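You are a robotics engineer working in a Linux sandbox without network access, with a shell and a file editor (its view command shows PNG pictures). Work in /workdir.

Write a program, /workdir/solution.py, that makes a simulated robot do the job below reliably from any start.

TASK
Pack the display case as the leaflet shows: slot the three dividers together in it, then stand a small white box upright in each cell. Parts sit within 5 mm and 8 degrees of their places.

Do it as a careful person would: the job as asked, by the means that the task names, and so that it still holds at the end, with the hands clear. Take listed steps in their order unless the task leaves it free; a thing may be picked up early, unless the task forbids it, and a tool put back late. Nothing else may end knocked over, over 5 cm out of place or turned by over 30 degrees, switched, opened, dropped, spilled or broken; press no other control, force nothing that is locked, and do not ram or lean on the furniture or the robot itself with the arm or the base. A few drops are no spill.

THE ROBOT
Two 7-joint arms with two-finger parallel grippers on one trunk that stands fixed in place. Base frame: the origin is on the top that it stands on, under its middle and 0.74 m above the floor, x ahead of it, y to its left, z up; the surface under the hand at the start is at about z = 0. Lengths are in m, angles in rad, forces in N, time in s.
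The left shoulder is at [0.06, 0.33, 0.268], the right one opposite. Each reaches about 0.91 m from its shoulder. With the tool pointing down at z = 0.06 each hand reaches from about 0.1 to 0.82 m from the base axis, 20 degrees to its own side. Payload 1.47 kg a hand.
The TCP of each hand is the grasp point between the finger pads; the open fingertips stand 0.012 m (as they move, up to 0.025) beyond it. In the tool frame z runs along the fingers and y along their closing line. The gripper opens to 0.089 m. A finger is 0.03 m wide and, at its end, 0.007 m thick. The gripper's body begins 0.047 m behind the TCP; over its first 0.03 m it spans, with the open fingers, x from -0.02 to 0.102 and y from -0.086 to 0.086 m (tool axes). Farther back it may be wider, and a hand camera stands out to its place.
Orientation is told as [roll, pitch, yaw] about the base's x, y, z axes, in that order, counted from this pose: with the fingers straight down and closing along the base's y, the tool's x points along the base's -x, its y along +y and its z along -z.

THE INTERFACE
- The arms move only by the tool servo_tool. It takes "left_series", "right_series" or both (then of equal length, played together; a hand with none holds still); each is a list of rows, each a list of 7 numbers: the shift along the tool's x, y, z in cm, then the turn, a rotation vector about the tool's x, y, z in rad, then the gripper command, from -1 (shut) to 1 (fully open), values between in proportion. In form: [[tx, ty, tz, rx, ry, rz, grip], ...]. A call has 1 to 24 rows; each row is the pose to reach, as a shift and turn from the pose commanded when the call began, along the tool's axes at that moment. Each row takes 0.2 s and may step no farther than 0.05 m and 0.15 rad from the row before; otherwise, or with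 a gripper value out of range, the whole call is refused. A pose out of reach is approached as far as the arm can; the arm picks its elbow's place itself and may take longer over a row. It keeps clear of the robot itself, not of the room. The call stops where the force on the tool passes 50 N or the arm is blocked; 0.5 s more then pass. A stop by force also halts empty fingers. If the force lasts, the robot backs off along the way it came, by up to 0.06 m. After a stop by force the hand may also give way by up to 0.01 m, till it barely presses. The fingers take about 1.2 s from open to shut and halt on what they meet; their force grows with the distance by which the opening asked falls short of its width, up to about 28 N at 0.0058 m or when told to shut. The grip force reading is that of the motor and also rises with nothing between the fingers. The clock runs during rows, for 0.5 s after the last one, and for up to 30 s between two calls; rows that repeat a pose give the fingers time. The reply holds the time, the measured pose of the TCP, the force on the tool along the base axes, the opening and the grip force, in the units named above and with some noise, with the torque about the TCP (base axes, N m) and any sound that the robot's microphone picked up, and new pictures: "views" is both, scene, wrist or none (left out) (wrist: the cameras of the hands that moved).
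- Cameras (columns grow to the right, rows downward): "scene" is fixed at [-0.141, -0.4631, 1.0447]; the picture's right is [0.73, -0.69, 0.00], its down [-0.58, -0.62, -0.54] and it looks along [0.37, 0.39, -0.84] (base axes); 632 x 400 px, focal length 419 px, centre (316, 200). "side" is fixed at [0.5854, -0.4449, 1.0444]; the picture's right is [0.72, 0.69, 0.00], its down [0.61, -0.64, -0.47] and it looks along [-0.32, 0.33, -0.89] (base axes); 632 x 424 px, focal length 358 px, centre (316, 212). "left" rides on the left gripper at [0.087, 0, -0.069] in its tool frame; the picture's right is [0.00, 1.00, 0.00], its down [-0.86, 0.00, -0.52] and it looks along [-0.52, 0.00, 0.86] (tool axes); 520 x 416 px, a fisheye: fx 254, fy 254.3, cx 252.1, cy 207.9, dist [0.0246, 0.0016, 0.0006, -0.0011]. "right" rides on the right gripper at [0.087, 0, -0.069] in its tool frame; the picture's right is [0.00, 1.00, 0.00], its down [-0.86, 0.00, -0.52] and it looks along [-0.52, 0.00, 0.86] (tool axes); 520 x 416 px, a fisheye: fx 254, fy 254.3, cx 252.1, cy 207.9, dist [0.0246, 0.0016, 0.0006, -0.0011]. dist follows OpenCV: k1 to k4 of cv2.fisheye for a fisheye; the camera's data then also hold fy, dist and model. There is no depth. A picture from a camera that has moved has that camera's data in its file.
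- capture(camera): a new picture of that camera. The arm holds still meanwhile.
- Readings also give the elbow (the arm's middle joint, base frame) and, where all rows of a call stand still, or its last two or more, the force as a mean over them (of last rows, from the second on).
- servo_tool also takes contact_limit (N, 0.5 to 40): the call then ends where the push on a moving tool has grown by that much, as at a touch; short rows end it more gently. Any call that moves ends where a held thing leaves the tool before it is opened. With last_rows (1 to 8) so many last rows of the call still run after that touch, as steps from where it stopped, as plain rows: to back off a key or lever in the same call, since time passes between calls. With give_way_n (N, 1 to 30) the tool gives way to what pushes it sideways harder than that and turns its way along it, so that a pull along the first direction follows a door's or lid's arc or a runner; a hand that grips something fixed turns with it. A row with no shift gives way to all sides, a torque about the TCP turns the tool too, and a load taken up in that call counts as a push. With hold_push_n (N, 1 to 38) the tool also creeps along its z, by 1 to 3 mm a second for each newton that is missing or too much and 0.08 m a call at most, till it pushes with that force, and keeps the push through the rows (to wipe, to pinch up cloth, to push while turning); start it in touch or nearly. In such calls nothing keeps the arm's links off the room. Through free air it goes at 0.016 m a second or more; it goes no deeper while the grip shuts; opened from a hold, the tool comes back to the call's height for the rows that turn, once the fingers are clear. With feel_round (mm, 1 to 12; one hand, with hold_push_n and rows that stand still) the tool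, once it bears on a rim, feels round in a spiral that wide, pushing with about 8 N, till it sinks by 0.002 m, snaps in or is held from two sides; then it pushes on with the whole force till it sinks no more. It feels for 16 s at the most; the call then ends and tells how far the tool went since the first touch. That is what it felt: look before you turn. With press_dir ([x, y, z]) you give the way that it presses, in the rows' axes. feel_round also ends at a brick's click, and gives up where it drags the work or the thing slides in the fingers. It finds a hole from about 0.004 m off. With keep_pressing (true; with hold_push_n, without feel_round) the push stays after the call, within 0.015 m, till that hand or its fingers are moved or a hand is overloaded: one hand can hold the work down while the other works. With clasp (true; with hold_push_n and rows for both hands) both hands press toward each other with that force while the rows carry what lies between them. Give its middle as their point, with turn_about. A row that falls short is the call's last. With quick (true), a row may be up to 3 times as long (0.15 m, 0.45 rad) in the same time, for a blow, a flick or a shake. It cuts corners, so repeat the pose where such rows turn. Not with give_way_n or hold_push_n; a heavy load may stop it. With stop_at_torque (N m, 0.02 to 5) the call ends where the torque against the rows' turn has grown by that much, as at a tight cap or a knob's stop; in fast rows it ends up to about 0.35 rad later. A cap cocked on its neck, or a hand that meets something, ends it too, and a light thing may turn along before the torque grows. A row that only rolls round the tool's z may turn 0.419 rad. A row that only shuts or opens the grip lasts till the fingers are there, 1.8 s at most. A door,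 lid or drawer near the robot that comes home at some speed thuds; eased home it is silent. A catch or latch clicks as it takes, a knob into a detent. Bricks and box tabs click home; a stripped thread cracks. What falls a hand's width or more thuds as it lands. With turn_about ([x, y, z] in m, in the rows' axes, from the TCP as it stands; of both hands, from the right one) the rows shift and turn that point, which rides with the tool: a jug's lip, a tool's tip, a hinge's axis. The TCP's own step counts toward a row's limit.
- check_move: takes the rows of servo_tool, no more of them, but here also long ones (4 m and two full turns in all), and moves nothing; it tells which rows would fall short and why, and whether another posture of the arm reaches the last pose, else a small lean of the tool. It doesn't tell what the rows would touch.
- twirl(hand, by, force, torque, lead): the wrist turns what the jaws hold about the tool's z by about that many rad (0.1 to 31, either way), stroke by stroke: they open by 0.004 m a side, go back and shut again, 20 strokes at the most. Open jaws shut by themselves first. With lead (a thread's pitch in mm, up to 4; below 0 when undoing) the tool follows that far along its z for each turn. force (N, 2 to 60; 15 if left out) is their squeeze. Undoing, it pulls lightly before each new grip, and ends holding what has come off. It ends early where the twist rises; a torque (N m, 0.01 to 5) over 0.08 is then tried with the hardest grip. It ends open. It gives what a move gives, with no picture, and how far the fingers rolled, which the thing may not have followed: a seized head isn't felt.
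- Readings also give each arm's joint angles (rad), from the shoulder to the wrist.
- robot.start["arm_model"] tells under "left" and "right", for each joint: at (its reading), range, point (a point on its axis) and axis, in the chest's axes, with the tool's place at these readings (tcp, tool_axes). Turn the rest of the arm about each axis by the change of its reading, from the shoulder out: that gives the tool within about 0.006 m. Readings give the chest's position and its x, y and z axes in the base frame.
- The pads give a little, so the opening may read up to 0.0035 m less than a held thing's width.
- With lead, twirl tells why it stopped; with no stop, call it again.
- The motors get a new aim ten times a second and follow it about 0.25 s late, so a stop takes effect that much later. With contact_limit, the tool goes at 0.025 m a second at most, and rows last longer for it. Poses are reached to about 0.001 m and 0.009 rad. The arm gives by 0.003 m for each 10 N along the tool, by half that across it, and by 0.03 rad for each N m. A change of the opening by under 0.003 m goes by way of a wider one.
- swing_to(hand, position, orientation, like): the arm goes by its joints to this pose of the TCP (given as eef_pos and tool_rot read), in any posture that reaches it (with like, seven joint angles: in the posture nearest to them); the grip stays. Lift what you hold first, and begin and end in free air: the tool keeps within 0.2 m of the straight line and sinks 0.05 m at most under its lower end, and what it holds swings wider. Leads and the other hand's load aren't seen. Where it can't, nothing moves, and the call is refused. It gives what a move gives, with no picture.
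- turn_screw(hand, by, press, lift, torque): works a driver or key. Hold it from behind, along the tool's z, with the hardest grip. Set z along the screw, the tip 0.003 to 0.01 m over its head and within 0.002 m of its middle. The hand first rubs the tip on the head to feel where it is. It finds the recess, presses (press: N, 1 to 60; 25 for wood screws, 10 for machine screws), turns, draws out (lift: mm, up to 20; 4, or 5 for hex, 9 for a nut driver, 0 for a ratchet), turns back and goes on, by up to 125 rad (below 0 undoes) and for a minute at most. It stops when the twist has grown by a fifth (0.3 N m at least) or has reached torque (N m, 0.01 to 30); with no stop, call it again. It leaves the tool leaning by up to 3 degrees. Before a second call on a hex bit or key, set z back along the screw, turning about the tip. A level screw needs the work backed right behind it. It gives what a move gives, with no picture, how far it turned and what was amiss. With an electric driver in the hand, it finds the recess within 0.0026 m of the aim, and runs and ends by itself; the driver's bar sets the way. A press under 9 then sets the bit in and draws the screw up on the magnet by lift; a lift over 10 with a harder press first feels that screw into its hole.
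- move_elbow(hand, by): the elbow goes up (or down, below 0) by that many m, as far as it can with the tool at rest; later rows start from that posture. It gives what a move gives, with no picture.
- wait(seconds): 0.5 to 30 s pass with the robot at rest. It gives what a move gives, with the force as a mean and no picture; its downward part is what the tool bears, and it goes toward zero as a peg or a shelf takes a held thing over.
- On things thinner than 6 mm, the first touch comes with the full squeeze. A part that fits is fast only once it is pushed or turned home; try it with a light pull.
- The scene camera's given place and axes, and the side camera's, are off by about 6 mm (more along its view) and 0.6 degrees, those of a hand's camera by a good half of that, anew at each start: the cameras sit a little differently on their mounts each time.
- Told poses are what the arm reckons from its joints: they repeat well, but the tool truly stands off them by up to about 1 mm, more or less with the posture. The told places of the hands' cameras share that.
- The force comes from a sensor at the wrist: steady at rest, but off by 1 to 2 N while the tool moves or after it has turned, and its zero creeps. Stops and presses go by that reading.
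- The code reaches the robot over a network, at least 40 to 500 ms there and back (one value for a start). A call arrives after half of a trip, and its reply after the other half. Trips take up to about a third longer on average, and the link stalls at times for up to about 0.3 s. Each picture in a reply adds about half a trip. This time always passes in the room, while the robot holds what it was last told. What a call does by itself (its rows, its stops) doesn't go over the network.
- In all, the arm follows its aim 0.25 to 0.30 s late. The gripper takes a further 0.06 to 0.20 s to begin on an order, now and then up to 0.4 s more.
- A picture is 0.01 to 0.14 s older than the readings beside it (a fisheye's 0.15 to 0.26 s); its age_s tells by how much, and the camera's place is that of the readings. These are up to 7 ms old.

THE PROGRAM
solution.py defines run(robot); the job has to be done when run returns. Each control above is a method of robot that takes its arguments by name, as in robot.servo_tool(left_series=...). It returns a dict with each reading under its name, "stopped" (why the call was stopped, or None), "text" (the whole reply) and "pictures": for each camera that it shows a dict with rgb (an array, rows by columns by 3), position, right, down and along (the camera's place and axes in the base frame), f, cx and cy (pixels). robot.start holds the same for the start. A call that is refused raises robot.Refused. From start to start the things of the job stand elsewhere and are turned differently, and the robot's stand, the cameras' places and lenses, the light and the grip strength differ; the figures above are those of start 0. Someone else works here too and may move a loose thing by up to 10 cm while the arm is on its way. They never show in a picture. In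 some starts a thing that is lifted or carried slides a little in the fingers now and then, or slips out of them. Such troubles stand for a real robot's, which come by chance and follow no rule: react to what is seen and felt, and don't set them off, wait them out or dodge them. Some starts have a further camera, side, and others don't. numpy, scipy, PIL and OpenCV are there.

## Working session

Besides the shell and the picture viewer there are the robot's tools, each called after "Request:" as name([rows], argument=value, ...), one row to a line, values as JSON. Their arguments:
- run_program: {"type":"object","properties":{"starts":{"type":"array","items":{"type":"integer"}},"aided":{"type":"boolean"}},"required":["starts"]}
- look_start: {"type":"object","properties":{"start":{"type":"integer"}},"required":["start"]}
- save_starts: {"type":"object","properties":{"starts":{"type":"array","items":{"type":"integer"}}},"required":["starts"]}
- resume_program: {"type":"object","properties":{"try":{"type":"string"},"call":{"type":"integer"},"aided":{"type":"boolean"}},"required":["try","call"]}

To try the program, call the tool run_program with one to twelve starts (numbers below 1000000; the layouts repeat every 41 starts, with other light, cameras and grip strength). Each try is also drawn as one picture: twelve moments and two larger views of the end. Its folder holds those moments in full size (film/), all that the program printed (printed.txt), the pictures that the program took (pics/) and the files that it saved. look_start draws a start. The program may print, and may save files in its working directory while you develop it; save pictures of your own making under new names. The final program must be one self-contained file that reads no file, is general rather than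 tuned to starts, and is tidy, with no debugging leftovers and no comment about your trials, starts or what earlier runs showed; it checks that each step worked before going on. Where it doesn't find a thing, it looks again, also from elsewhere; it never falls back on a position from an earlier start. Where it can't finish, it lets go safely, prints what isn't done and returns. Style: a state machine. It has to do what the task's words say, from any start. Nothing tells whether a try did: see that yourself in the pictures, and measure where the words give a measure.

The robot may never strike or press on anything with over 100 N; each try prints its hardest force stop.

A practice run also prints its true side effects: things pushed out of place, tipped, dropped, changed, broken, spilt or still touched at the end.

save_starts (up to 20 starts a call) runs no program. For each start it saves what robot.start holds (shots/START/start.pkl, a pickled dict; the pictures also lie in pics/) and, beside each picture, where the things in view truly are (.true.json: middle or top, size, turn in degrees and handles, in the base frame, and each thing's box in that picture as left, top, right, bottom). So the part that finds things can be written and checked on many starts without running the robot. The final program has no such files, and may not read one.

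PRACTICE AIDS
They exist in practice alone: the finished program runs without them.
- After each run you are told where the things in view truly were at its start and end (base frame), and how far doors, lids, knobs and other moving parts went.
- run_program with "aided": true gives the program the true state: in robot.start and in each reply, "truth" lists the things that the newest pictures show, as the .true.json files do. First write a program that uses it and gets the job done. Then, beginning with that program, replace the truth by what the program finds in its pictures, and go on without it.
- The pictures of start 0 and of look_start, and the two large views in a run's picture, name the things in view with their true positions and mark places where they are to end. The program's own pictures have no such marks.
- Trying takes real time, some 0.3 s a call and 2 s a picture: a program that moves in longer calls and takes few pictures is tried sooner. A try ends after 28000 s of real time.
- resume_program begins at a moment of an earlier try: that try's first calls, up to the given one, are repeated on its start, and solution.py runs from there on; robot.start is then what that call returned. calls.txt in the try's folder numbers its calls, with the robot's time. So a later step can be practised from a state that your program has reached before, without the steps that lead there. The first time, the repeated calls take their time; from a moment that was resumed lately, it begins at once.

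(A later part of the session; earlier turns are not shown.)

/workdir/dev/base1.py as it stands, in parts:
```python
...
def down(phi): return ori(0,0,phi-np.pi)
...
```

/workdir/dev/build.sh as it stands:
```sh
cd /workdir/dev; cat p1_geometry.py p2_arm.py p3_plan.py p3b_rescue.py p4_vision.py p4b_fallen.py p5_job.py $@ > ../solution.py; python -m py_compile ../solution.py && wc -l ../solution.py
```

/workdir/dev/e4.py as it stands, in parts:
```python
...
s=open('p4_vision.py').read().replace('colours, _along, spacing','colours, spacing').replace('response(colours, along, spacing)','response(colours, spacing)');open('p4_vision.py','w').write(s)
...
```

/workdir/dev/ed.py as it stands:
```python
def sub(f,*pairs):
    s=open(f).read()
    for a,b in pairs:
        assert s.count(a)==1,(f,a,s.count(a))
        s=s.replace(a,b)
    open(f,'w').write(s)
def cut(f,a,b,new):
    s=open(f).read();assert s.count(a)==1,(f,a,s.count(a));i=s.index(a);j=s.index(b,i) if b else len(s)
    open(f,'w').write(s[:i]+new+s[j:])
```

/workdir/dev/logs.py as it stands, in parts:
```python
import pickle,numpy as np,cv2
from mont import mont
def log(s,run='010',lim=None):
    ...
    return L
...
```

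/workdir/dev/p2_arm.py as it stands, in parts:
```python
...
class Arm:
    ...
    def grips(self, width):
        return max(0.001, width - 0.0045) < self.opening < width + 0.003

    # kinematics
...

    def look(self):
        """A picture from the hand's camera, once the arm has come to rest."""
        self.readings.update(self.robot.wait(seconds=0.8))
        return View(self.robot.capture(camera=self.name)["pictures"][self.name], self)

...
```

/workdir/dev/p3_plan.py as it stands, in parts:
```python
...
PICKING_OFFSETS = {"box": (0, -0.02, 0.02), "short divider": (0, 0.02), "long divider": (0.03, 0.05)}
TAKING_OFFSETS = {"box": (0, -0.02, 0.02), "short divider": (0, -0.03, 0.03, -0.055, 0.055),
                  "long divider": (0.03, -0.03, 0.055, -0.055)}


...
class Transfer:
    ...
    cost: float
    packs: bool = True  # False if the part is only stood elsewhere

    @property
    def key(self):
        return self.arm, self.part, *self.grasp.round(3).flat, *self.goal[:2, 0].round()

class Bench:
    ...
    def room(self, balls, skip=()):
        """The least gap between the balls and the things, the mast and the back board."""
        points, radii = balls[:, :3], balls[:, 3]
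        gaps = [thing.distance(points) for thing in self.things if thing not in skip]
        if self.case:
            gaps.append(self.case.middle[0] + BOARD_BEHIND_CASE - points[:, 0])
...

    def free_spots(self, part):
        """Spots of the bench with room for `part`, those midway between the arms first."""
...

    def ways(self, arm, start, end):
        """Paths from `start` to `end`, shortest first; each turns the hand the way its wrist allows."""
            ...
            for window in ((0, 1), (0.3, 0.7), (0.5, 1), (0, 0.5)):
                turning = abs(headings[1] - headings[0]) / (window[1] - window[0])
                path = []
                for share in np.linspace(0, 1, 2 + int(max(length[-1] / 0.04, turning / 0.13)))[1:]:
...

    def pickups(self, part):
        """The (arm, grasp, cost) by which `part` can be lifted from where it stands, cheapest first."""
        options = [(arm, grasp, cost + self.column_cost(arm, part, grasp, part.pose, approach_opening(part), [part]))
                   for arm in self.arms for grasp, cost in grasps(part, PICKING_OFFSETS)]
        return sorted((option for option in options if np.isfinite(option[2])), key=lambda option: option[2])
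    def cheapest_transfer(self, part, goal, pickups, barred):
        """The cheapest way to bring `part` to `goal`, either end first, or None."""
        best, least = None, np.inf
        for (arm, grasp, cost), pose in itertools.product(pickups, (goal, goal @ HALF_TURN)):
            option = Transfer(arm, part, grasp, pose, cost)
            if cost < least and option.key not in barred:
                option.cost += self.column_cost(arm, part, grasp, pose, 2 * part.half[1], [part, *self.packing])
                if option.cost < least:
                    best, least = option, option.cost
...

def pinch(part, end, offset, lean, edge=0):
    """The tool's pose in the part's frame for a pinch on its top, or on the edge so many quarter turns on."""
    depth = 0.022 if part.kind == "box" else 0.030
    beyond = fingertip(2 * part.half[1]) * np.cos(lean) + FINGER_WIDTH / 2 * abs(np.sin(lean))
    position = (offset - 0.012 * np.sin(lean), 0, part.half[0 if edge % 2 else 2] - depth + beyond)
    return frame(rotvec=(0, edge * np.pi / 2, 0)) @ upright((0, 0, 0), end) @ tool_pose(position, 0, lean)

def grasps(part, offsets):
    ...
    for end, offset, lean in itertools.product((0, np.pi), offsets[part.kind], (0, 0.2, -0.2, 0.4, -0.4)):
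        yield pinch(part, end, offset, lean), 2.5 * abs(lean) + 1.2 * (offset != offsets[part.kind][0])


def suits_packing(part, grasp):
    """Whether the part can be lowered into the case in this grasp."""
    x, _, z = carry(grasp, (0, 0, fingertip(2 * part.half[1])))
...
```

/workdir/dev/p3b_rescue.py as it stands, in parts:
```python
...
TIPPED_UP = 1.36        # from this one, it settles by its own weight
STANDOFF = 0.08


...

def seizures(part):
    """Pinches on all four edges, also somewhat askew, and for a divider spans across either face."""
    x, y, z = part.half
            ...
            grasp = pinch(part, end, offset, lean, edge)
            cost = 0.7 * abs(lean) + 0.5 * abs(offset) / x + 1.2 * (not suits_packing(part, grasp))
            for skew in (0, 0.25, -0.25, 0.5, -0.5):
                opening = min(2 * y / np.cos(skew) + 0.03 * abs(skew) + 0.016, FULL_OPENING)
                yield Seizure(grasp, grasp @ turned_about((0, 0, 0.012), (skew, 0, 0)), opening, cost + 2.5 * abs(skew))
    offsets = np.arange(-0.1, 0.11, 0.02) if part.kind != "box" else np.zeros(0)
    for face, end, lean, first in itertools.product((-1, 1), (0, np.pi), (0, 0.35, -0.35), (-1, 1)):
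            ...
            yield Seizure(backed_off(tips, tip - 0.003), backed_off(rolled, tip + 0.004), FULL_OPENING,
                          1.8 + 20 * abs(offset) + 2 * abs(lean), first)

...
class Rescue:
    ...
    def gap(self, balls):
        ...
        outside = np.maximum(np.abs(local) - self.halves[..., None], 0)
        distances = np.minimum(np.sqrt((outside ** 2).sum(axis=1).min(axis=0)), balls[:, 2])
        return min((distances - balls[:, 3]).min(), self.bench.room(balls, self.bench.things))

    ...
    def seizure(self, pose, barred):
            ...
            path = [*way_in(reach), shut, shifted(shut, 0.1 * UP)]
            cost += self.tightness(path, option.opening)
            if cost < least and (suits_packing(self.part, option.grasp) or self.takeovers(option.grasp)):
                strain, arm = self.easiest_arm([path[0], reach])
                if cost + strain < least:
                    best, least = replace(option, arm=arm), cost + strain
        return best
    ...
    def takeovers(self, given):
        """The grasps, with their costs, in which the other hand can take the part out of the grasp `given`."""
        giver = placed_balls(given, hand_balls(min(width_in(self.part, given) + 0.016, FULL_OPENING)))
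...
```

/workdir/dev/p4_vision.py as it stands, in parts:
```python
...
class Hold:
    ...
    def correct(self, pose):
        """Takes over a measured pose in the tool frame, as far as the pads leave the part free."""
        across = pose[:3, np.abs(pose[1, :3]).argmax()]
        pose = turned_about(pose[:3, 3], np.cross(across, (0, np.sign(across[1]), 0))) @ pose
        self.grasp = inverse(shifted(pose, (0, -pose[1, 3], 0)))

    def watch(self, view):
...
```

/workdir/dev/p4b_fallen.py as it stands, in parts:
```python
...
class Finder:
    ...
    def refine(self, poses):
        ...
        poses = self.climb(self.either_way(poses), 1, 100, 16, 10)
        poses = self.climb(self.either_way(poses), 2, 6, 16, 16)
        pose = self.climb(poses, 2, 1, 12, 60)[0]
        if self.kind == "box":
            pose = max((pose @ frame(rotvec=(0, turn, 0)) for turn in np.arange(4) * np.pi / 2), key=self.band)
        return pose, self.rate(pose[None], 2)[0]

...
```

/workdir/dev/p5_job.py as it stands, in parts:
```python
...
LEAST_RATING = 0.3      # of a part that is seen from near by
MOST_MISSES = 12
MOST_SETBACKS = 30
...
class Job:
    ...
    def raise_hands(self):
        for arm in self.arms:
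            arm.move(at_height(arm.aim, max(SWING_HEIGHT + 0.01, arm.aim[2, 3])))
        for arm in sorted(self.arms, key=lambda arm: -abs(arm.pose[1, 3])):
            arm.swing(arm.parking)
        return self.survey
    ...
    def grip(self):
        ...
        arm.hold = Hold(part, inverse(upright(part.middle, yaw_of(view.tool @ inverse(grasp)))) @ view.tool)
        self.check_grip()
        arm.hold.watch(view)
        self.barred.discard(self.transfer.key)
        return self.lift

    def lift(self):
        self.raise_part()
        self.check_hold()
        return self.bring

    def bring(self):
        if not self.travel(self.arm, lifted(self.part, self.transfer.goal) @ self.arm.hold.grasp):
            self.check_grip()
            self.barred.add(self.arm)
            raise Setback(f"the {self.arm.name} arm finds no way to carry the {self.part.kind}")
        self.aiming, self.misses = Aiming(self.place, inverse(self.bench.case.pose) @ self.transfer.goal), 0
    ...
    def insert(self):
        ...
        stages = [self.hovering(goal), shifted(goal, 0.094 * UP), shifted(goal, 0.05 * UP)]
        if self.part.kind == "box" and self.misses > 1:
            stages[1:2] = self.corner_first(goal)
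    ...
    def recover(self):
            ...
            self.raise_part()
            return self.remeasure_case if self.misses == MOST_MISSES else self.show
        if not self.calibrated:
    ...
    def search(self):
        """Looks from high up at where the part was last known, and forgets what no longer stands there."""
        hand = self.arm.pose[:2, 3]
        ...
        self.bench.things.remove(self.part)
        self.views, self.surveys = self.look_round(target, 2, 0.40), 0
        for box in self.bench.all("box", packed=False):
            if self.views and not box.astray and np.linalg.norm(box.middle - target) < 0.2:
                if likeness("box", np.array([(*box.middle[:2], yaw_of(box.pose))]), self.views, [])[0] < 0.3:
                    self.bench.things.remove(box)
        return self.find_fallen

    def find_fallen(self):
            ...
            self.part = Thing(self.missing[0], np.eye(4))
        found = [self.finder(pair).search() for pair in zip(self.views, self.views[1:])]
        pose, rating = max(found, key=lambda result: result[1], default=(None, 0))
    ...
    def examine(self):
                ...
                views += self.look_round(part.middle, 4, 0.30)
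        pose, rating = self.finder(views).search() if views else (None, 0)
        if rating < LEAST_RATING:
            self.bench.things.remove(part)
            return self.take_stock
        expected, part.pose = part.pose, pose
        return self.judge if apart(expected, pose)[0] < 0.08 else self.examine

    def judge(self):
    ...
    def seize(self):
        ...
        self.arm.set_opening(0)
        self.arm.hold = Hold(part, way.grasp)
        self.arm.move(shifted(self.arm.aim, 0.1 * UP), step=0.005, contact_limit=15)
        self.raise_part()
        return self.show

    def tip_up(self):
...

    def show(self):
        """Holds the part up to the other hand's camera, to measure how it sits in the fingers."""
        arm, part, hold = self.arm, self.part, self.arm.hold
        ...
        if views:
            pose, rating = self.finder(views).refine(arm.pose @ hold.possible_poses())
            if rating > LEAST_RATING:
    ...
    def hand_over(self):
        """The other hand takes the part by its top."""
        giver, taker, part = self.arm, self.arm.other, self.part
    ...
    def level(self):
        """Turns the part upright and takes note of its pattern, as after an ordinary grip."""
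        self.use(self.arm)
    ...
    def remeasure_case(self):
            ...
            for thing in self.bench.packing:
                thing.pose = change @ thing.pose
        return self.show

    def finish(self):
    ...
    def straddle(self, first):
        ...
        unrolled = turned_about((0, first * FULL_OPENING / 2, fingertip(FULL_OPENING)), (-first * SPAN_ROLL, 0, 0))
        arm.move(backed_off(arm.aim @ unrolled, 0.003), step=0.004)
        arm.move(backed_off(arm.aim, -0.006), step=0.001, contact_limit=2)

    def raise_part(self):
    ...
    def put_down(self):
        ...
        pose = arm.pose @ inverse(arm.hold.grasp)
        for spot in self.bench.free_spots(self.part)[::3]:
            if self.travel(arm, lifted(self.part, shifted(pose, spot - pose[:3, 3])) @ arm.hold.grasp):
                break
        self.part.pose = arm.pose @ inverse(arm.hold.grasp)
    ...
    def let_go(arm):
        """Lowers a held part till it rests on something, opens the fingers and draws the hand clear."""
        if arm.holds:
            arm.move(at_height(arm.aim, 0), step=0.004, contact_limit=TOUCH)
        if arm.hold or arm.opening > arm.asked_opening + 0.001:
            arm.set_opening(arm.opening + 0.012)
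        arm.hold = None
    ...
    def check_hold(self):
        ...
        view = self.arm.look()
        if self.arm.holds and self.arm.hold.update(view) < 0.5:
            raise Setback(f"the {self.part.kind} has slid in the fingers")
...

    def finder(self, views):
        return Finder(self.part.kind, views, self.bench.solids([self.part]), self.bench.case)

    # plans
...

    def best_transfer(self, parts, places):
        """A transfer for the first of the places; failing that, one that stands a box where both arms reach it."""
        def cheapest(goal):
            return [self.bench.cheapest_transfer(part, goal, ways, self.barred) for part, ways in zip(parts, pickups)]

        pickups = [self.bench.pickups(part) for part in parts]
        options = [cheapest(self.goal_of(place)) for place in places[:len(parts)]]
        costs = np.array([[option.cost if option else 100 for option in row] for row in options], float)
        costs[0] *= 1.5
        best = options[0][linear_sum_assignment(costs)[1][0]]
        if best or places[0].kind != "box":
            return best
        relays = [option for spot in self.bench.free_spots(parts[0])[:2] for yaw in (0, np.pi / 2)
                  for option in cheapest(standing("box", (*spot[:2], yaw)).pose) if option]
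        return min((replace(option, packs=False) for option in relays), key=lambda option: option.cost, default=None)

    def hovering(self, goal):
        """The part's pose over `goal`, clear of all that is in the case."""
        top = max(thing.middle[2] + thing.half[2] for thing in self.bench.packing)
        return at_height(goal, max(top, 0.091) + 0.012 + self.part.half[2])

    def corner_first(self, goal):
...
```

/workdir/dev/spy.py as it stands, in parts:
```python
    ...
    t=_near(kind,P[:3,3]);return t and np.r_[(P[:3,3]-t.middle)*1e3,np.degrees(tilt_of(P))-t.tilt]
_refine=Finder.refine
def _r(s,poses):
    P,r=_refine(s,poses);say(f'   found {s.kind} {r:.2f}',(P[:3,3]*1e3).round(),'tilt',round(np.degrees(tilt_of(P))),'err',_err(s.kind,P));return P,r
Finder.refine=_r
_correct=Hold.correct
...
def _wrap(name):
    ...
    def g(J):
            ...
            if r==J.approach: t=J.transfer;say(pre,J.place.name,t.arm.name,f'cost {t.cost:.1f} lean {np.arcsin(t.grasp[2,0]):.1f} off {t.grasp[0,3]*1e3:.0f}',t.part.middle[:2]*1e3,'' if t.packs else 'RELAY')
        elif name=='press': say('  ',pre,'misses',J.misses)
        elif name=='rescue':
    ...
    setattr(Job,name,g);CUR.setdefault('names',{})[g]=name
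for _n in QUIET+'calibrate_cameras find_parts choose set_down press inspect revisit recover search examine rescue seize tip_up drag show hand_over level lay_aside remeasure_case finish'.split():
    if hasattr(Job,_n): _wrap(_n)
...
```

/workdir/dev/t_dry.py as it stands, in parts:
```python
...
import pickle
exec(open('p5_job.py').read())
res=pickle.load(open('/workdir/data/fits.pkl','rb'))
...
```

```bash
cd /workdir/dev; mkdir -p bak6; cp p1_geometry.py p2_arm.py p3_plan.py p3b_rescue.py p4_vision.py p4b_fallen.py p5_job.py bak6/
cat > e1.py <<'EOF'
from ed import *
sub('p2_arm.py',
("""        return max(0.001, width - 0.0045) < self.opening < width + 0.003
""","""        return 0.85 * width - 0.0015 < self.opening < 1.22 * width + 0.001
"""),
("""    def look(self):
        \"\"\"A picture from the hand's camera, once the arm has come to rest.\"\"\"
        self.readings.update(self.robot.wait(seconds=0.8))
""","""    def come_to_rest(self):
        self.readings.update(self.robot.wait(seconds=0.8))

    def look(self):
        self.come_to_rest()
"""))
sub('p3_plan.py',
("""TAKING_OFFSETS = {"box": (0, -0.02, 0.02), "short divider": (0, -0.03, 0.03, -0.055, 0.055),
                  "long divider": (0.03, -0.03, 0.055, -0.055)}
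""","""TAKING_OFFSETS = {"short divider": (0, -0.03, 0.03, -0.055, 0.055), "long divider": (0.03, -0.03, 0.055, -0.055)}
"""),
("""    packs: bool = True  # False if the part is only stood elsewhere
""","""    packs: bool         # False if the part is only stood elsewhere
"""),
("*self.goal[:2, 0].round()","*self.goal.round(2).flat"),
('''        """The least gap between the balls and the things, the mast and the back board."""
        points, radii = balls[:, :3], balls[:, 3]
        gaps = [thing.distance(points) for thing in self.things if thing not in skip]
''','''        """The least gap between the balls and the bench, its back board, the things and the mast."""
        points, radii = balls[:, :3], balls[:, 3]
        gaps = [points[:, 2]] + [thing.distance(points) for thing in self.things if thing not in skip]
'''),
("""                turning = abs(headings[1] - headings[0]) / (window[1] - window[0])
""","""                turning = np.hypot(headings[1] - headings[0], apart(*tilts)[1]) / (window[1] - window[0])
"""),
('''    def pickups(self, part):
        """The (arm, grasp, cost) by which `part` can be lifted from where it stands, cheapest first."""
        options = [(arm, grasp, cost + self.column_cost(arm, part, grasp, part.pose, approach_opening(part), [part]))
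''','''    def pickups(self, part, pose):
        """The (arm, grasp, cost) by which `part` can be lifted if it stands at `pose`, cheapest first."""
        options = [(arm, grasp, cost + self.column_cost(arm, part, grasp, pose, approach_opening(part), [part]))
'''),
("""        best, least = None, np.inf
        for (arm, grasp, cost), pose in itertools.product(pickups, (goal, goal @ HALF_TURN)):
            option = Transfer(arm, part, grasp, pose, cost)
            if cost < least and option.key not in barred:
                option.cost += self.column_cost(arm, part, grasp, pose, 2 * part.half[1], [part, *self.packing])
""","""        packs = self.case.distance(goal[:3, 3]) < 0
        opening, skip = (2 * part.half[1], [part, *self.packing]) if packs else (approach_opening(part), [part])
        best, least = None, np.inf
        for (arm, grasp, cost), pose in itertools.product(pickups, (goal, HALF_TURN_about(goal))):
            option = Transfer(arm, part, grasp, pose, cost, packs)
            if cost < least and option.key not in barred:
                option.cost += self.column_cost(arm, part, grasp, pose, opening, skip)
""".replace("HALF_TURN_about(goal)","turned_about(goal[:3, 3], np.pi * UP) @ goal")),
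('''def pinch(part, end, offset, lean, edge=0):
    """The tool's pose in the part's frame for a pinch on its top, or on the edge so many quarter turns on."""
    depth = 0.022 if part.kind == "box" else 0.030
''','''def quarter_turn(count):
    return frame(rotvec=(0, count * np.pi / 2, 0))


def pinch(part, end, offset, lean, edge=0, depth=0.030):
    """The tool's pose in the part's frame for a pinch on its top, or on the edge so many quarter turns on."""
'''),
("    return frame(rotvec=(0, edge * np.pi / 2, 0)) @ upright((0, 0, 0), end)","    return quarter_turn(edge) @ upright((0, 0, 0), end)"),
("""        yield pinch(part, end, offset, lean), 2.5 * abs(lean) + 1.2 * (offset != offsets[part.kind][0])
""","""        grasp = pinch(part, end, offset, lean, depth=0.022 if part.kind == "box" else 0.030)
        yield grasp, 2.5 * abs(lean) + 1.2 * (offset != offsets[part.kind][0])
"""),
('"""Whether the part can be lowered into the case in this grasp."""','"""Whether a divider can be lowered into the case in this grasp."""'),
)
cut('p3_plan.py','    def free_spots(self, part):','    def ways(self','''    def free_places(self, part):
        """Upright poses of `part` on the bench, clear of everything; the roomy and central ones first."""
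        places = lattice(np.arange(0.22, 0.56, 0.04), np.arange(-0.48, 0.49, 0.04), np.arange(4) * np.pi / 4)
        poses = [upright((x, y, part.half[2]), yaw) for x, y, yaw in places]
        skins = np.array([carry(pose, part.skin()) for pose in poses])
        rooms = np.min([thing.distance(skins).min(axis=1) for thing in (*self.solids([part]), self.case)], axis=0)
        costs = np.hypot(places[:, 0] - 0.35, places[:, 1]) + 8 * np.maximum(0.09 - rooms, 0)
        return [poses[k] for k in np.argsort(costs) if rooms[k] > 0.025]

''')
sub('p3b_rescue.py',
("STANDOFF = 0.08\n","MOST_SLANT = 0.95       # of a hand that stands a box on the bench\nSTANDOFF = 0.08\n"),
("""            cost = 0.7 * abs(lean) + 0.5 * abs(offset) / x + 1.2 * (not suits_packing(part, grasp))
            for skew in (0, 0.25, -0.25, 0.5, -0.5):
                opening = min(2 * y / np.cos(skew) + 0.03 * abs(skew) + 0.016, FULL_OPENING)
                yield Seizure(grasp, grasp @ turned_about((0, 0, 0.012), (skew, 0, 0)), opening, cost + 2.5 * abs(skew))
""","""            if part.distance(carry(part.pose @ grasp, CAMERA_PLACE)) < 0.028:
                continue
            cost = 0.7 * abs(lean) + 0.5 * abs(offset) / x + 2 * regrasps_after(part, grasp)
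            yield Seizure(grasp, grasp, 2 * y + 0.008, cost + 1)
            for skew in (0, 0.25, -0.25, 0.5, -0.5):
                opening = min(2 * y / np.cos(skew) + 0.03 * abs(skew) + 0.016, FULL_OPENING)
                yield Seizure(grasp, grasp @ turned_about((0, 0, 0.012), (skew, 0, 0)), opening, cost + 2.5 * abs(skew))
"""),
("1.8 + 20 * abs(offset)","2.6 + 20 * abs(offset)"),
('''def seizures(part):
''','''def regrasps_after(part, grasp):
    """A divider may have to be handed over; a box is righted by a quarter turn each time that it is stood down."""
    if part.kind == "box":
        return np.ceil((slant_of(grasp) - MOST_SLANT) / (np.pi / 2))
    return not suits_packing(part, grasp)


def seizures(part):
'''),
("""        distances = np.minimum(np.sqrt((outside ** 2).sum(axis=1).min(axis=0)), balls[:, 2])
""","""        distances = np.sqrt((outside ** 2).sum(axis=1).min(axis=0))
"""),
("""            cost += self.tightness(path, option.opening)
            if cost < least and (suits_packing(self.part, option.grasp) or self.takeovers(option.grasp)):
""","""            cost += self.tightness(path, option.opening)
            if cost < least and self.gap(placed_balls(reach, hand_balls(width_in(self.part, option.grasp)))) < 0:
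                continue
            if cost < least and (self.part.kind == "box" or suits_packing(self.part, option.grasp) or self.takeovers(option.grasp)):
"""),
("can take the part out of the grasp","can take a divider out of the grasp"),
)
sub('p4b_fallen.py',
("""        poses = self.climb(self.either_way(poses), 2, 6, 16, 16)
        pose = self.climb(poses, 2, 1, 12, 60)[0]
        if self.kind == "box":
            pose = max((pose @ frame(rotvec=(0, turn, 0)) for turn in np.arange(4) * np.pi / 2), key=self.band)
""","""        return self.polish(self.climb(self.either_way(poses), 2, 6, 16, 16))

    def polish(self, poses):
        pose = self.climb(poses, 2, 1, 12, 60)[0]
        if self.kind == "box":
            pose = max((pose @ quarter_turn(count) for count in range(4)), key=self.band)
"""))
sub('p4_vision.py',
("""        across = pose[:3, np.abs(pose[1, :3]).argmax()]
        pose = turned_about(pose[:3, 3], np.cross(across, (0, np.sign(across[1]), 0))) @ pose
        self.grasp = inverse(shifted(pose, (0, -pose[1, 3], 0)))
""","""        if self.width == CARD:
            pose = turned_about(pose[:3, 3], np.cross(pose[:3, 1], (0, np.sign(pose[1, 1]), 0))) @ pose
            pose = shifted(pose, (0, -pose[1, 3], 0))
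        self.grasp = inverse(pose)
"""))
sub('p5_job.py',
("MOST_MISSES = 12","MOST_MISSES = 8"),
("            self.barred.add(self.arm)\n","            self.barred |= {self.arm, self.transfer.key}\n"),
("""        self.check_hold()
        self.arm.move(shifted(self.transfer.goal, 0.03 * UP) @ self.arm.hold.grasp, step=0.015)
        self.check_grip()
        self.let_go(self.arm)
        self.part.pose = self.transfer.goal
        return self.choose
""","""        self.check_grip()
        self.let_go(self.arm)
        self.part.pose = self.transfer.goal
        return self.examine if self.part.astray else self.choose
"""),
("and self.misses > 1:","and self.misses:"),
("""        self.check_hold()
        shortfall = self.part.middle[2] - goal[2, 3]
        if shortfall < (0.05 if self.part.kind == "box" else 0.03):
            return self.release
        self.aiming.learn(aim, shortfall)
""","""        self.check_grip()
        if self.part.kind == "box" and self.part.middle[2] - goal[2, 3] < 0.05:
            return self.release
        self.check_hold()
        shortfall = self.part.middle[2] - goal[2, 3]
        if shortfall < 0.03:
            return self.release
        only_a_leaning_divider = self.part.kind == "box" and not self.misses and shortfall > 0.083
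        if not only_a_leaning_divider:
            self.aiming.learn(aim, shortfall)
"""),
("""        for arm in self.arms:
            if not arm.holds:
                self.let_go(arm)
""","""        self.arm.come_to_rest()
        for arm in self.arms:
            if not arm.holds:
                self.let_go(arm)
"""),
("if self.misses == MOST_MISSES else self.show","if self.misses == MOST_MISSES else self.regrasp"),
('''at where the part was last known, and forgets what no longer stands there."""''','''at where the part was last known."""'''),
("""self.look_round(target, 2, 0.40), 0
        for box in self.bench.all("box", packed=False):
            if self.views and not box.astray and np.linalg.norm(box.middle - target) < 0.2:
                if likeness("box", np.array([(*box.middle[:2], yaw_of(box.pose))]), self.views, [])[0] < 0.3:
                    self.bench.things.remove(box)
""","""self.look_round(target, 3, 0.40), 0
"""),
("self.finder(pair).search()","self.finder(self.part, pair).search()"),
("""        pose, rating = self.finder(views).search() if views else (None, 0)
        if rating < LEAST_RATING:
            self.bench.things.remove(part)
            return self.take_stock
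        expected, part.pose = part.pose, pose
        return self.judge if apart(expected, pose)[0] < 0.08 else self.examine
""","""        expected, rating = part.pose, 0
        if views:
            part.pose, rating = self.finder(part, views).search()
            if self.remeasure_neighbours(views):
                part.pose, rating = self.finder(part, views).search()
        if rating < LEAST_RATING:
            self.bench.things.remove(part)
            return self.take_stock
        return self.judge if apart(expected, part.pose)[0] < 0.08 else self.examine
"""),
("""        self.arm.hold = Hold(part, way.grasp)
        self.arm.move(shifted(self.arm.aim, 0.1 * UP), step=0.005, contact_limit=15)
        self.raise_part()
        return self.show
""","""        deeper = (inverse(part.pose @ way.grasp) @ self.arm.pose)[2, 3]
        self.arm.hold = Hold(part, backed_off(way.grasp, -deeper))
        self.check_grip()
        self.arm.move(shifted(self.arm.aim, 0.1 * UP), step=0.005, contact_limit=15)
        self.raise_part()
        return self.regrasp
"""),
('''    def show(self):
        """Holds the part up to''','''    def regrasp(self):
        """Gets a known grasp: a divider is measured in the hand, a box stood down as upright as can be."""
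        if self.part.kind != "box":
            return self.show
        self.use(self.arm)
        self.part.astray, grasp = True, self.arm.hold.grasp
        for turn in map(quarter_turn, (0, 1, -1, 2)):
            self.transfer = slant_of(turn @ grasp) < MOST_SLANT and self.relay(self.part, [(self.arm, grasp, 0)], turn)
            if self.transfer:
                return self.bring
        return self.lay_aside

    def show(self):
        """Holds the divider up to'''),
("self.finder(views).refine(","self.finder(part, views).refine("),
("The other hand takes the part by its top.","The other hand takes the divider by its top."),
("Turns the part upright and takes note","Turns the divider upright and takes note"),
("""                thing.pose = change @ thing.pose
        return self.show
""","""                thing.pose = change @ thing.pose
        return self.regrasp
"""),
("""        arm.move(backed_off(arm.aim @ unrolled, 0.003), step=0.004)
        arm.move(backed_off(arm.aim, -0.006), step=0.001, contact_limit=2)
""","""        arm.move(backed_off(arm.aim @ unrolled, 0.003), step=0.004, contact_limit=TOUCH)
        arm.move(backed_off(arm.aim, -0.016), step=0.001, contact_limit=2)
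"""),
("""        for spot in self.bench.free_spots(self.part)[::3]:
            if self.travel(arm, lifted(self.part, shifted(pose, spot - pose[:3, 3])) @ arm.hold.grasp):
""","""        slant = inverse(upright(pose[:3, 3], yaw_of(pose))) @ pose
        for place, turn in itertools.product(self.bench.free_places(self.part)[:60:3], (np.eye(4), HALF_TURN)):
            if self.travel(arm, lifted(self.part, place @ turn @ slant) @ arm.hold.grasp):
"""),
('''        """Lowers a held part till it rests on something, opens the fingers and draws the hand clear."""
        if arm.holds:
            arm.move(at_height(arm.aim, 0), step=0.004, contact_limit=TOUCH)
        if arm.hold or arm.opening > arm.asked_opening + 0.001:
''','''        """Lowers what is in the fingers till it rests on something, opens them and draws the hand clear."""
        if arm.opening > arm.asked_opening + 0.0012:
            arm.move(at_height(arm.aim, 0), step=0.004, contact_limit=TOUCH)
'''),
("self.arm.hold.update(view) < 0.5","self.arm.hold.update(view) < 0.4"),
("""    def finder(self, views):
        return Finder(self.part.kind, views, self.bench.solids([self.part]), self.bench.case)
""",'''    def remeasure_neighbours(self, views):
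        """Looks whether the part has pushed the stand or other loose parts as it fell, and tells if so."""
        skin, stand, pushed = carry(self.part.pose, self.part.skin()), self.bench.stand, False
        if stand and stand.distance(skin).min() < 0.07:
            score, plate = home_in("plate", place_of(stand), views, [], 0.007, 14)
            if score > max(0.6, likeness("plate", place_of(stand)[None], views, [])[0] + 0.25):
                stand.pose, pushed = at_height(plate.pose, stand.middle[2]), True
        for other in [thing for thing in self.bench.things if thing.kind in PARTS and not thing.packed]:
            if other is not self.part and other.distance(skin).min() < 0.07:
                finder = self.finder(other, views)
                near, anywhere = finder.polish(other.pose[None]), finder.search()
                pose, rating = anywhere if anywhere[1] > max(near[1] + 0.15, LEAST_RATING) else near
                if rating < LEAST_RATING / 3:
                    self.bench.things.remove(other)
                    pushed = True
                elif not sits_at(other, pose, 0.004):
                    other.pose, other.astray, pushed = pose, True, True
        return pushed

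    def finder(self, part, views):
        return Finder(part.kind, views, self.bench.solids([part]), self.bench.case)
'''),
)
cut('p5_job.py','    def best_transfer(self, parts, places):','    def hovering(self','''    def best_transfer(self, parts, places):
        """A transfer for the first of the places; failing that, one that stands a box elsewhere."""
        pickups = {part: self.bench.pickups(part, part.pose) for part in parts}
        options = [[self.bench.cheapest_transfer(part, self.goal_of(place), pickups[part], self.barred) for part in parts]
                   for place in places[:len(parts)]]
        costs = np.array([[option.cost if option else 100 for option in row] for row in options], float)
        costs[0] *= 1.5
        relays = (self.relay(part, pickups[part], np.eye(4)) for part in parts if part.kind == "box" and pickups[part])
        return options[0][linear_sum_assignment(costs)[1][0]] or next(filter(None, relays), None)

    def relay(self, box, pickups, turn):
        """A transfer that stands the box, turned from upright by `turn`, where it can be fetched for its place."""
        bench, options = self.bench, []
        for rank, place in enumerate(bench.free_places(box)[:240:3]):
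            transfer = len(options) < 4 and bench.cheapest_transfer(box, place @ turn, pickups, self.barred)
            onward = transfer and bench.cheapest_transfer(box, self.goal_of(self.place), bench.pickups(box, place), ())
            if onward:
                options.append((transfer.cost + onward.cost + 0.05 * rank, transfer))
        return min(options, key=first_of, default=(0, None))[1]

''')
sub('spy.py',("tip_up drag show","tip_up drag regrasp show"),
("""_refine=Finder.refine
def _r(s,poses):
    P,r=_refine(s,poses);""","""_refine=Finder.polish
def _r(s,poses):
    P,r=_refine(s,poses);"""),("Finder.refine=_r","Finder.polish=_r"),
("        elif name=='press':","        elif name=='regrasp' and r==J.bring: t=J.transfer;say(pre,f'cost {t.cost:.1f} slant {slant_of(t.goal@t.grasp):.2f} tilt {tilt_of(t.goal):.1f}',t.goal[:2,3]*1e3)\n        elif name=='press':"))
EOF
python e1.py && sh build.sh && cat t_dry.py vt.py
```

```text
2433 ../solution.py
from vt import *
import pickle
exec(open('p5_job.py').read())
res=pickle.load(open('/workdir/data/fits.pkl','rb'))
class Fake:
    start=FR.start
    class Refused(Exception): pass
    def put(s,a,P,q,w=None):
        ang=Rotation.from_matrix((P@FINGERS_DOWN@HALF_TURN)[:3,:3]).as_euler('xyz')
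        r={a.name+'_eef_pos':P[:3,3],a.name+'_tool_rot':ang,a.name+'_joint angles':q,'stopped':None}
        if w is not None: r[a.name+'_width']=w
        return r
    def follow(s,a,rows):
        q=a.joints;P=a.pose;prev=a.aim
        for r in rows:
            T=a.aim@frame(np.array(r[:3])/100,r[3:6]);q2=a.solve(T,q)
            if q2 is None: return P,q,False
            q,P=q2,T
        return P,q,True
    def servo_tool(s,**k):
        out={}
        for a in J.arms:
            rows=k.get(a.name+'_series')
            if not rows: continue
            assert len(rows)<=24
            R=[np.eye(4)]+[frame(np.array(r[:3])/100,r[3:6]) for r in rows]
            for x,y in zip(R,R[1:]): d,t=apart(x,y);assert d<=.05 and t<=.15,(d,t)
            P,q,ok=s.follow(a,rows);w=(rows[-1][6]+1)/2*FULL_OPENING
            if w==0 and (a.hold or (TAG[-1] in('seize','hand_over'))): w=a.hold.width if a.hold else width_in(J.part,inverse(J.part.pose)@P)
            out.update(s.put(a,P,q,w))
            if not ok: TAG.append('SHORT')
            if TAG[-1]=='tip_up' and len(rows) in(22,23) and 'contact_limit' in k and np.linalg.norm(rows[-1][:3])<2.3: out['stopped']='x'
        return out
    def check_move(s,**k):
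        for a in J.arms:
            if a.name+'_series' in k: return {'text':'' if s.follow(a,k[a.name+'_series'])[2] else 'fall short'}
    def swing_to(s,hand,position,orientation,like):
        a=[a for a in J.arms if a.name==hand][0];return s.put(a,a.skeleton(np.array(like))[2],np.array(like))
class FV: pass
def look(a): TAG.append('.');v=FV();v.tool=a.pose;return v
Arm.look=look;Hold.watch=lambda s,v:None
class FF:
    def search(s): return J.part.pose,1
    def refine(s,p): return J.part.pose,1
Job.finder=lambda s,v:FF()
_t=Job.travel
def tr(s,a,e):
    r=_t(s,a,e)
    if not r and TAG[0]!='' and [t for t in TAG if len(t)>2][-1]!='examine': 
        TAG.insert(-1,'x')
        if len(sys.argv)>2:
            q=a.elbow_up(e);h=a.hold;B=s.bench
            print('  fail',TAG[-1],a.name,e[:3,3],'head %.1f slant %.1f'%(heading_of(e),slant_of(e)),np.array(a.span_and_roll(e)),q,end=' ')
            if q is not None:
                hand=placed_balls(e,hand_balls(h.width if h else max(a.opening,a.asked_opening)));L=a.link_balls(q);m=np.r_[L[3:],hand]
                print('room %.3f other %.3f self %.3f'%(B.room(m,[h.part] if h else []),ball_gap(m,a.other.balls())-.018,ball_gap(hand,L[:6])-.014),end=' ')
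                if h: l=placed_balls(e,load_balls(h.part,h.grasp));print('load %.3f %.3f'%(B.room(l,[h.part]),ball_gap(l,np.r_[L,a.other.balls()])),end='')
            print()
            if q is not None and np.isfinite(a.strain(e)):
                W=[]
                for path in list(B.ways(a,a.aim,e))[::5]:
                    q=a.joints
                    for i,P in enumerate(path):
                        q0=q;q=a.solve(P,q)
                        if q is None: W.append(f'ik{i}/{len(path)}{q0.round(1)}');break
                        if abs(q[6])>3: W.append('roll');break
                        g=B.leeway(a,P,q,.089,a.other.balls(),h and load_balls(h.part,h.grasp),[h.part] if h else [])
                        if g<.005:
                            hand=placed_balls(P,hand_balls(.089));L=a.link_balls(q);m=np.r_[L[3:],hand]
                            W.append(f'gap{i}/{len(path)} {P[:3,3]} room {B.room(m):.3f} oth {ball_gap(m,a.other.balls())-.018:.3f} self {ball_gap(hand,L[:6])-.014:.3f} q{q.round(1)}');break
                print('     ',a.joints,*W,sep='\n')
    return r
Job.travel=tr
for o in [o for o in falls() if o['n']==6][int(sys.argv[1])::2]:
    key=(o['s'],o['i']);B=mkbench(o);F=[v for k,v in res.items() if k[0]==o['s'] and k[1]<o['i']]
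    if len(sys.argv)>2 and f'{key[0]}.{key[1]}' not in sys.argv: continue
    J=Job(Fake());J.calibrated=True
    J.bench.things=[t for t in B.things if not(t.packed and any(np.linalg.norm(t.middle-f.middle)<.02 for f in F))];J.bench.stand=B.stand
    J.part=p=Thing(res[key].kind,res[key].pose,astray=True);J.bench.things.append(p);TAG=['-'];t0=time.time()
    J.place=[q for q in J.places if q.kind==p.kind][0];J.put_off.add(p)
    for a in J.arms: a.swing(a.parking)
    st=J.examine
    for _ in range(9):
        TAG.append(st.__name__)
        try: st=st()
        except Setback as e: TAG.append(f'[{e}]');break
        if st==J.judge: st=J.rescue
        if st in(J.align,J.examine,J.finish): break
    print(*key,p.kind[:3],' '.join(TAG[2:]).replace(' .','.'),'%.0fs'%(time.time()-t0),flush=True)
import sys,time,os
exec(''.join(open(f'/workdir/dev/{p}.py').read() for p in('p1_geometry','p2_arm','p3_plan','p3b_rescue','p4_vision','p4b_fallen')))
from logs import log,bgr,mont
from truth import truth
np.set_printoptions(precision=2,suppress=True,linewidth=200)
_A={}
class FA(Arm):
    def __init__(s,name,oth=None):
        if not _A: _A.update({a.name:a for a in mkarms()})
        s.__dict__.update(_A[name].__dict__);s.robot=None;s.camera_error=np.zeros(7);s._o=oth;s.other=oth or FA('left' if name=='right' else 'right',s)
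    def reading(s,w): return np.array((s._o or s).readings[f"{s.name}_{w}"])
def things_of(T):
    out=[]
    for t in T:
        k={'display case':'case','small white box':'box'}.get(t['name'],t['name'])
        if k not in SIZES: continue
        c=list(t['centre'])
        if k=='box' and abs(c[2]-.058)<.0011: c[2]=.0575
        P=upright(c,np.radians(t['yaw']))
        if k=='leaflet': P=P@frame((0,-0.023,0),(-LEAFLET_LEAN,0,0))
        out.append(Thing(k,P)); out[-1].tilt=t['tilt']
    return out
def views(s,run='010'):
    A={h:FA(h) for h in('left','right')};V=[]
    for l in log(s,run):
        if l['name'] not in A: continue
        a=A[l['name']];a.readings=l['rd'];a.camera_mount=l.get('mount',inverse(a.pose)@camera_pose(l['pic']));v=View(l['pic'],a);v.tag=l['tag'];v.truth=things_of(l['truth'] or []);v.rd=l['rd'];v.opening=a.opening;V.append(v)
    return A,V
def img(v): return np.ascontiguousarray((v.rgb[...,::-1]-4).astype(np.uint8))
def draw(v,things,im=None,col=(0,255,0),k=1):
    im=img(v) if im is None else im
    for t in things:
        x,y,z=t.half
        loop=[(-x,-y,z),(x,-y,z),(x,y,z),(-x,y,z),(-x,-y,z)] if t.kind!='leaflet' else [(-x,0,z),(x,0,z),(x,0,-z),(-x,0,-z),(-x,0,z)]
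        P=np.concatenate([np.linspace(a,b,8) for a,b in zip(loop,loop[1:])])
        cv2.polylines(im,[(((v.pixels(carry(t.pose,P))+.5)*k-.5)*16).astype(np.int32)],False,col,1,cv2.LINE_AA,4)
    return im
S=(18,0,29,6,22,8,33,2)
def views2(s,run,lim=None):
    """views with the calibration, things and grasp that the program had"""
    V=[];L=log(s,run,lim);cal={}
    for l in L: cal[l['name']]=l['cal']
    for i,l in enumerate(L):
        a=FA(l['name']);a.readings=l['rd'];a.camera_mount=l['mount'];a.camera_error=cal[l['name']]
        v=View(l['pic'],a);v.i=i;v.tag=l['tag'];v.truth=things_of(l['truth'] or []);v.rd=l['rd'];v.opening=a.opening
        v.things=[Thing(*t) for t in l['things']];v.part=l['part'] and Thing(*l['part']);v.grasp=l['grasp'];V.append(v)
    return V
def near(v,kind,p):
    c=[t for t in v.truth if t.kind==kind]
    return min(c,key=lambda t:np.linalg.norm(t.middle-p)) if c else None
def rel(a,b): d=inverse(a)@b;return np.r_[d[:3,3]*1e3,np.degrees(wrap(yaw_of(d),np.pi))]
def show(v,thing,reach,hid,k=2,crop=None):
    im=cv2.resize(img(v),None,fx=k,fy=k,interpolation=cv2.INTER_CUBIC)
    S_=sight(v,thing,reach,hid)
    for (m,p),e in zip(S_,misses(v,thing.pose,S_)):
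        cv2.circle(im,tuple((((p+.5)*k-.5)*16).astype(int).tolist()),40,(0,160,0) if abs(e)<1 else (0,0,255),-1,cv2.LINE_AA,4)
    return im if crop is None else im[crop[1]*k:crop[3]*k,crop[0]*k:crop[2]*k]
def mkview(l):
    a=FA(l['name']);a.readings=l['rd'];a.camera_mount=l['mount'];a.camera_error=l['cal'];p=dict(l['pic']);p['rgb']=cv2.imdecode(p['png'],1)
    v=View(p,a);v.tag=l['tag'];return v
def falls(pat='*'):
    import glob,pickle
    return [o for f in sorted(glob.glob(f'/workdir/data/fall_{pat}.pkl')) for o in pickle.load(open(f,'rb'))]
class FR:
    import pickle
    start=pickle.load(open('/workdir/shots/0/start.pkl','rb'))
def mkarms():
    rd=dict(FR.start);return [Arm(FR,n,rd) for n in('right','left')]
def mkbench(o,fitted=()):
    B=Bench(mkarms());B.things=[Thing(*t) for t in o['L'][0]['things']]
    for t in B.things:
        for f in fitted:
            if t.packed and t.kind==f.kind and np.linalg.norm(t.middle-f.middle)<.03: t.pose=f.pose
    B.stand=standing('stand',(*o['stand']['centre'][:2],np.radians(o['stand']['yaw'])));return B
def wire(v,things,im=None,col=(0,255,0)):
    im=img(v) if im is None else im
    for t in things:
        C=lattice(*[(-h,h) for h in t.half])
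        for a,b in itertools.combinations(C,2):
            if np.sum(a!=b)==1: cv2.polylines(im,[(v.pixels(carry(t.pose,np.linspace(a,b,8)))*16).astype(np.int32)],False,(0,0,255) if col==(0,255,0) and min(a[2],b[2])>0 else col,1,cv2.LINE_AA,4)
    return im
```

```bash
cd /workdir/dev; cat > e2.py <<'EOF'
from ed import *
sub('p5_job.py',
("""            if self.remeasure_neighbours(views):
""","""            if apart(expected, part.pose)[0] < 0.08 and self.remeasure_neighbours(views):
"""))
sub('t_dry.py',("Job.finder=lambda s,v:FF()","Job.finder=lambda s,p,v:FF();Job.remeasure_neighbours=lambda s,v:False"),
("    for _ in range(9):","    for _ in range(25):"),
("""        if st==J.judge: st=J.rescue
        if st in(J.align,J.examine,J.finish): break
""","""        if TAG[-1]=='regrasp' and st==J.bring: TAG.append('(%.2f %.2f c%.1f t%.1f)'%(*J.transfer.goal[:2,3],J.transfer.cost,tilt_of(J.transfer.goal)));TAG.append('bri')
        if st==J.judge: st=J.rescue if tilt_of(p.pose)>.1 or p.middle[2]>.063 or J.bench.case.distance(p.middle)<0 or p.kind!='box' else J.finish
        if st in(J.align,J.finish): break
"""),
("            P,q,ok=s.follow(a,rows);","            if TAG[-1]=='set_down' and 'contact_limit' in k:\n                rows=[r for r in rows if (a.aim@frame(np.array(r[:3])/100)@inverse(a.hold.grasp))[2,3]>.056] or rows[:1];out['stopped']='x' if len(rows)<24 else None\n            st=out.get('stopped');P,q,ok=s.follow(a,rows);"),
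("            if not ok:","            out['stopped']=st\n            if not ok:"))
EOF
python e2.py; export OMP_NUM_THREADS=1; (timeout 560 python t_dry.py 0 > /tmp/d0.txt 2>&1 &  timeout 560 python t_dry.py 1 > /tmp/d1.txt 2>&1; wait); cat /tmp/d0.txt /tmp/d1.txt | cut -c1-260
```

```text
82 43 box .... rescue tip_up examine.... rescue seize regrasp (0.54 -0.24 c0.2 t0.0) bri bring set_down examine.... 13s
82 77 box .... rescue tip_up examine.... rescue seize regrasp (0.38 -0.20 c0.0 t0.0) bri bring set_down examine.... 9s
83 31 lon .... rescue seize regrasp show.. level. bring 1s
83 52 box .... rescue seize regrasp (0.54 -0.24 c0.2 t0.0) bri bring set_down examine.... 4s
No hand can get at the fallen box.
83 73 box .... rescue drag examine.... rescue 19s
No hand can get at the fallen box.
85 238 box .... rescue drag examine.... rescue 21s
85 364 box .... rescue seize regrasp (0.46 0.08 c0.1 t0.0) bri bring set_down examine.... 7s
86 60 box .... rescue seize regrasp (0.38 -0.08 c0.0 t0.0) bri bring set_down examine.... 3s
86 290 box .... rescue seize regrasp (0.34 -0.12 c0.0 t0.0) bri bring set_down examine.... 5s
No hand can get at the fallen box.
89 41 box .... rescue drag examine.... rescue 12s
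89 198 box .... rescue seize regrasp (0.42 0.08 c0.0 t0.0) bri bring set_down examine.... 9s
92 29 lon .... rescue seize regrasp x show.. level. bring 2s
92 55 box .... rescue seize regrasp (0.54 -0.36 c0.0 t0.0) bri bring set_down examine.... 4s
93 21 sho .... rescue seize regrasp show.. hand_over show.. level. bring 4s
93 41 lon .... rescue seize regrasp show.. hand_over show.. level. bring 5s
93 61 box .... rescue seize regrasp (0.54 -0.04 c0.1 t0.0) bri bring set_down examine.... 4s
94 31 lon .... rescue seize regrasp show.. level. bring 1s
94 54 box .... rescue seize regrasp (0.22 -0.04 c0.0 t0.0) bri bring set_down examine.... 3s
94 74 box .... rescue seize regrasp (0.22 -0.04 c0.0 t1.6) bri bring set_down examine.... rescue seize regrasp (0.22 -0.08 c0.2 t0.0) bri bring set_down examine.... 8s
98 38 lon .... rescue seize regrasp show x.. level. bring 4s
98 58 box .... rescue seize regrasp (0.54 -0.32 c0.2 t0.0) bri bring set_down examine.... 4s
82 60 box .... rescue drag examine.... rescue tip_up examine.... rescue seize regrasp (0.38 -0.20 c0.0 t1.6) bri bring set_down examine.... rescue seize regrasp (0.38 -0.20 c0.0 t0.0) bri bring set_down examine.... 41s
83 21 sho .... rescue seize regrasp show.. level. bring 1s
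83 42 lon .... rescue seize regrasp show.. level. bring 4s
83 62 box .... rescue seize regrasp (0.42 -0.08 c0.0 t0.0) bri bring set_down examine.... 4s
85 41 box .... rescue seize regrasp (0.46 0.08 c0.0 t0.0) bri bring set_down examine.... 4s
85 249 box .... rescue seize regrasp (0.46 0.08 c0.0 t0.0) bri bring set_down examine.... 4s
86 43 box .... rescue seize regrasp (0.42 -0.48 c2.1 t0.0) bri bring set_down examine.... 5s
86 280 box .... rescue drag examine.... rescue tip_up examine.... 19s
86 300 box .... rescue tip_up examine.... 4s
89 58 box .... rescue seize regrasp (0.42 0.08 c0.0 t0.0) bri bring set_down examine.... 5s
91 56 box .... rescue drag examine.... rescue tip_up examine.... rescue seize regrasp (0.42 -0.16 c0.0 t3.1) bri bring set_down examine.... rescue seize regrasp (0.42 -0.16 c0.0 t1.6) bri bring set_down examine.... rescue seize regrasp (0.42 -0.16 c0.0 t0.0) b
92 45 box .... rescue tip_up examine.... rescue seize regrasp (0.46 0.08 c0.0 t1.6) bri bring set_down examine.... rescue seize regrasp (0.26 -0.44 c0.2 t0.0) bri bring set_down examine.... 9s
92 69 box .... rescue seize regrasp (0.46 -0.16 c0.0 t0.0) bri bring set_down examine.... 5s
93 31 lon .... rescue seize regrasp show.. level. x bring [the left arm finds no way to carry the long divider] 6s
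93 51 box .... rescue seize regrasp (0.26 -0.24 c0.0 t0.0) bri bring set_down examine.... 3s
94 21 sho .... rescue seize regrasp show.. level. bring 3s
94 41 lon .... rescue seize regrasp show.. hand_over show.. level. bring 13s
94 64 box .... rescue drag examine.... rescue tip_up examine.... rescue seize regrasp (0.26 -0.08 c0.0 t0.0) bri bring set_down examine.... 10s
96 22 sho .... rescue seize regrasp show.. level. bring 1s
98 48 box .... rescue seize regrasp (0.42 -0.32 c0.0 t0.0) bri bring set_down examine.... 3s
98 68 box .... rescue tip_up examine.... rescue seize regrasp (0.54 -0.32 c0.6 t0.0) bri bring set_down examine.... 6s
```

```bash
cd /workdir/dev; cat > t_q.py <<'EOF'
from vt import *
import pickle
res=pickle.load(open('/workdir/data/fits.pkl','rb'))
ims=[]
for o in [o for o in falls() if o['n']==6]:
    key=(o['s'],o['i'])
    if key not in((83,73),(85,238),(89,41)): continue
    B=mkbench(o);p=res[key];print(key,p.middle,p.pose[2,:3],B.case.middle)
    ims.append(wire(mkview(o['L'][2]),[p]))
cv2.imwrite('/workdir/v/q.png',np.hstack(ims))
EOF
python t_q.py
```

```text
Traceback (most recent call last):
  File "/workdir/dev/t_q.py", line 10, in <module>
    cv2.imwrite('/workdir/v/q.png',np.hstack(ims))
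                                   ~~~~~~~~~^^^^^
ValueError: need at least one array to concatenate
```

View /workdir/v/q.png

```text
The path /workdir/v/q.png does not exist. Please provide a valid path.
```

```bash
cd /workdir/dev; sed -i 's/if key not in/if (int(key[0]),key[1]) not in/' t_q.py; python t_q.py
```

```text
('83', 73) [0.13 0.07 0.03] [0.   1.   0.01] [0.29 0.25 0.04]
('85', 238) [ 0.06 -0.1   0.03] [-0.    1.    0.01] [ 0.28 -0.25  0.04]
('89', 41) [ 0.47 -0.23  0.03] [ 0.01 -1.   -0.02] [ 0.29 -0.25  0.04]
```

View /workdir/v/q.png

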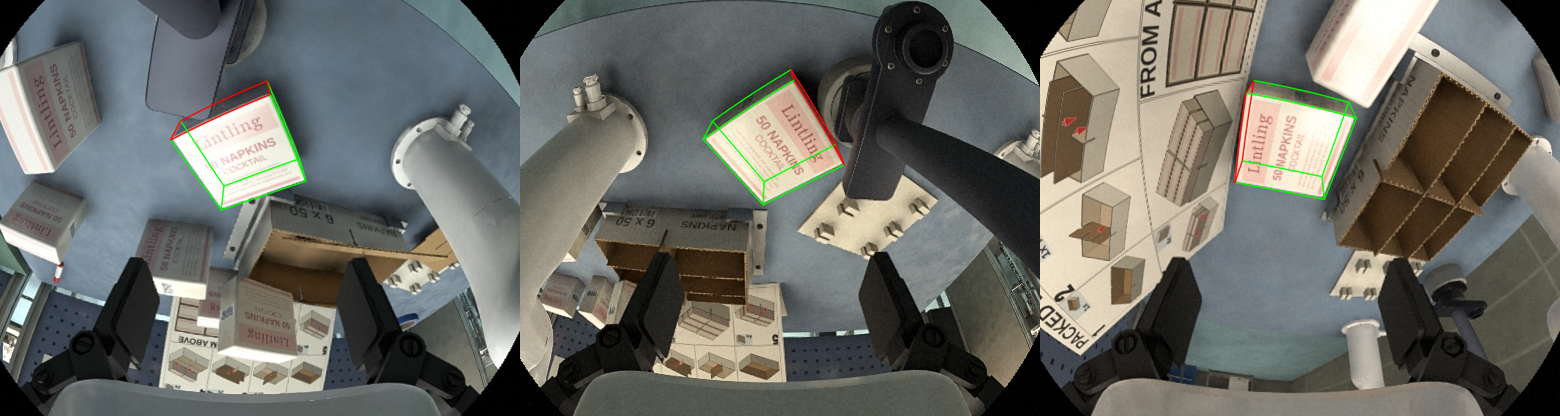

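```bash
cd /workdir/dev; cat > t_q2.py <<'EOF'
from vt import *
import pickle
res=pickle.load(open('/workdir/data/fits.pkl','rb'))
def top(B,parts):
    im=np.full((450,620,3),255,np.uint8);f=lambda P:np.int32(np.c_[310-P[:,1]*500,400-P[:,0]*500])
    for t,c in [(t,(0,0,0)) for t in B.solids(parts)]+[(t,(0,0,255)) for t in parts]:
        cv2.polylines(im,[cv2.convexHull(f(carry(t.pose,t.skin())))],True,c)
    for b in MAST[:3]: cv2.circle(im,f(b[None])[0].tolist(),int(b[3]*500),(255,0,0))
    return im
ims=[]
for clear in(0,1):
  for o in [o for o in falls() if o['n']==6]:
    key=(o['s'],o['i'])
    if (int(key[0]),key[1]) not in((83,73),(85,238),(89,41)): continue
    B=mkbench(o);B.arms[1].other,B.arms[0].other=B.arms;p=Thing('box',res[key].pose);T=[copy.copy(p)]
    if clear: B.things=[t for t in B.things if t.packed or t.kind!='box']
    B.things.append(p)
    for k in range(3):
        R=Rescue(B,p)
        if R.tipping(p.pose,()): print(key,clear,'tips',k);break
        d=R.drag(())
        if not d: print(key,clear,'stuck',k);break
        p.pose=shifted(p.pose,(d[2]-d[1])[:3,3]*.9);T.append(copy.copy(p))
    else: print(key,clear,'wanders')
    ims.append(top(B,T+[p]))
cv2.imwrite('/workdir/v/q.png',np.vstack([np.hstack(ims[:3]),np.hstack(ims[3:])]))
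EOF
OMP_NUM_THREADS=1 timeout 550 python t_q2.py
```

```text
('83', 73) 0 wanders
('85', 238) 0 wanders
('89', 41) 0 tips 2
('83', 73) 1 tips 1
('85', 238) 1 wanders
('89', 41) 1 tips 0
```

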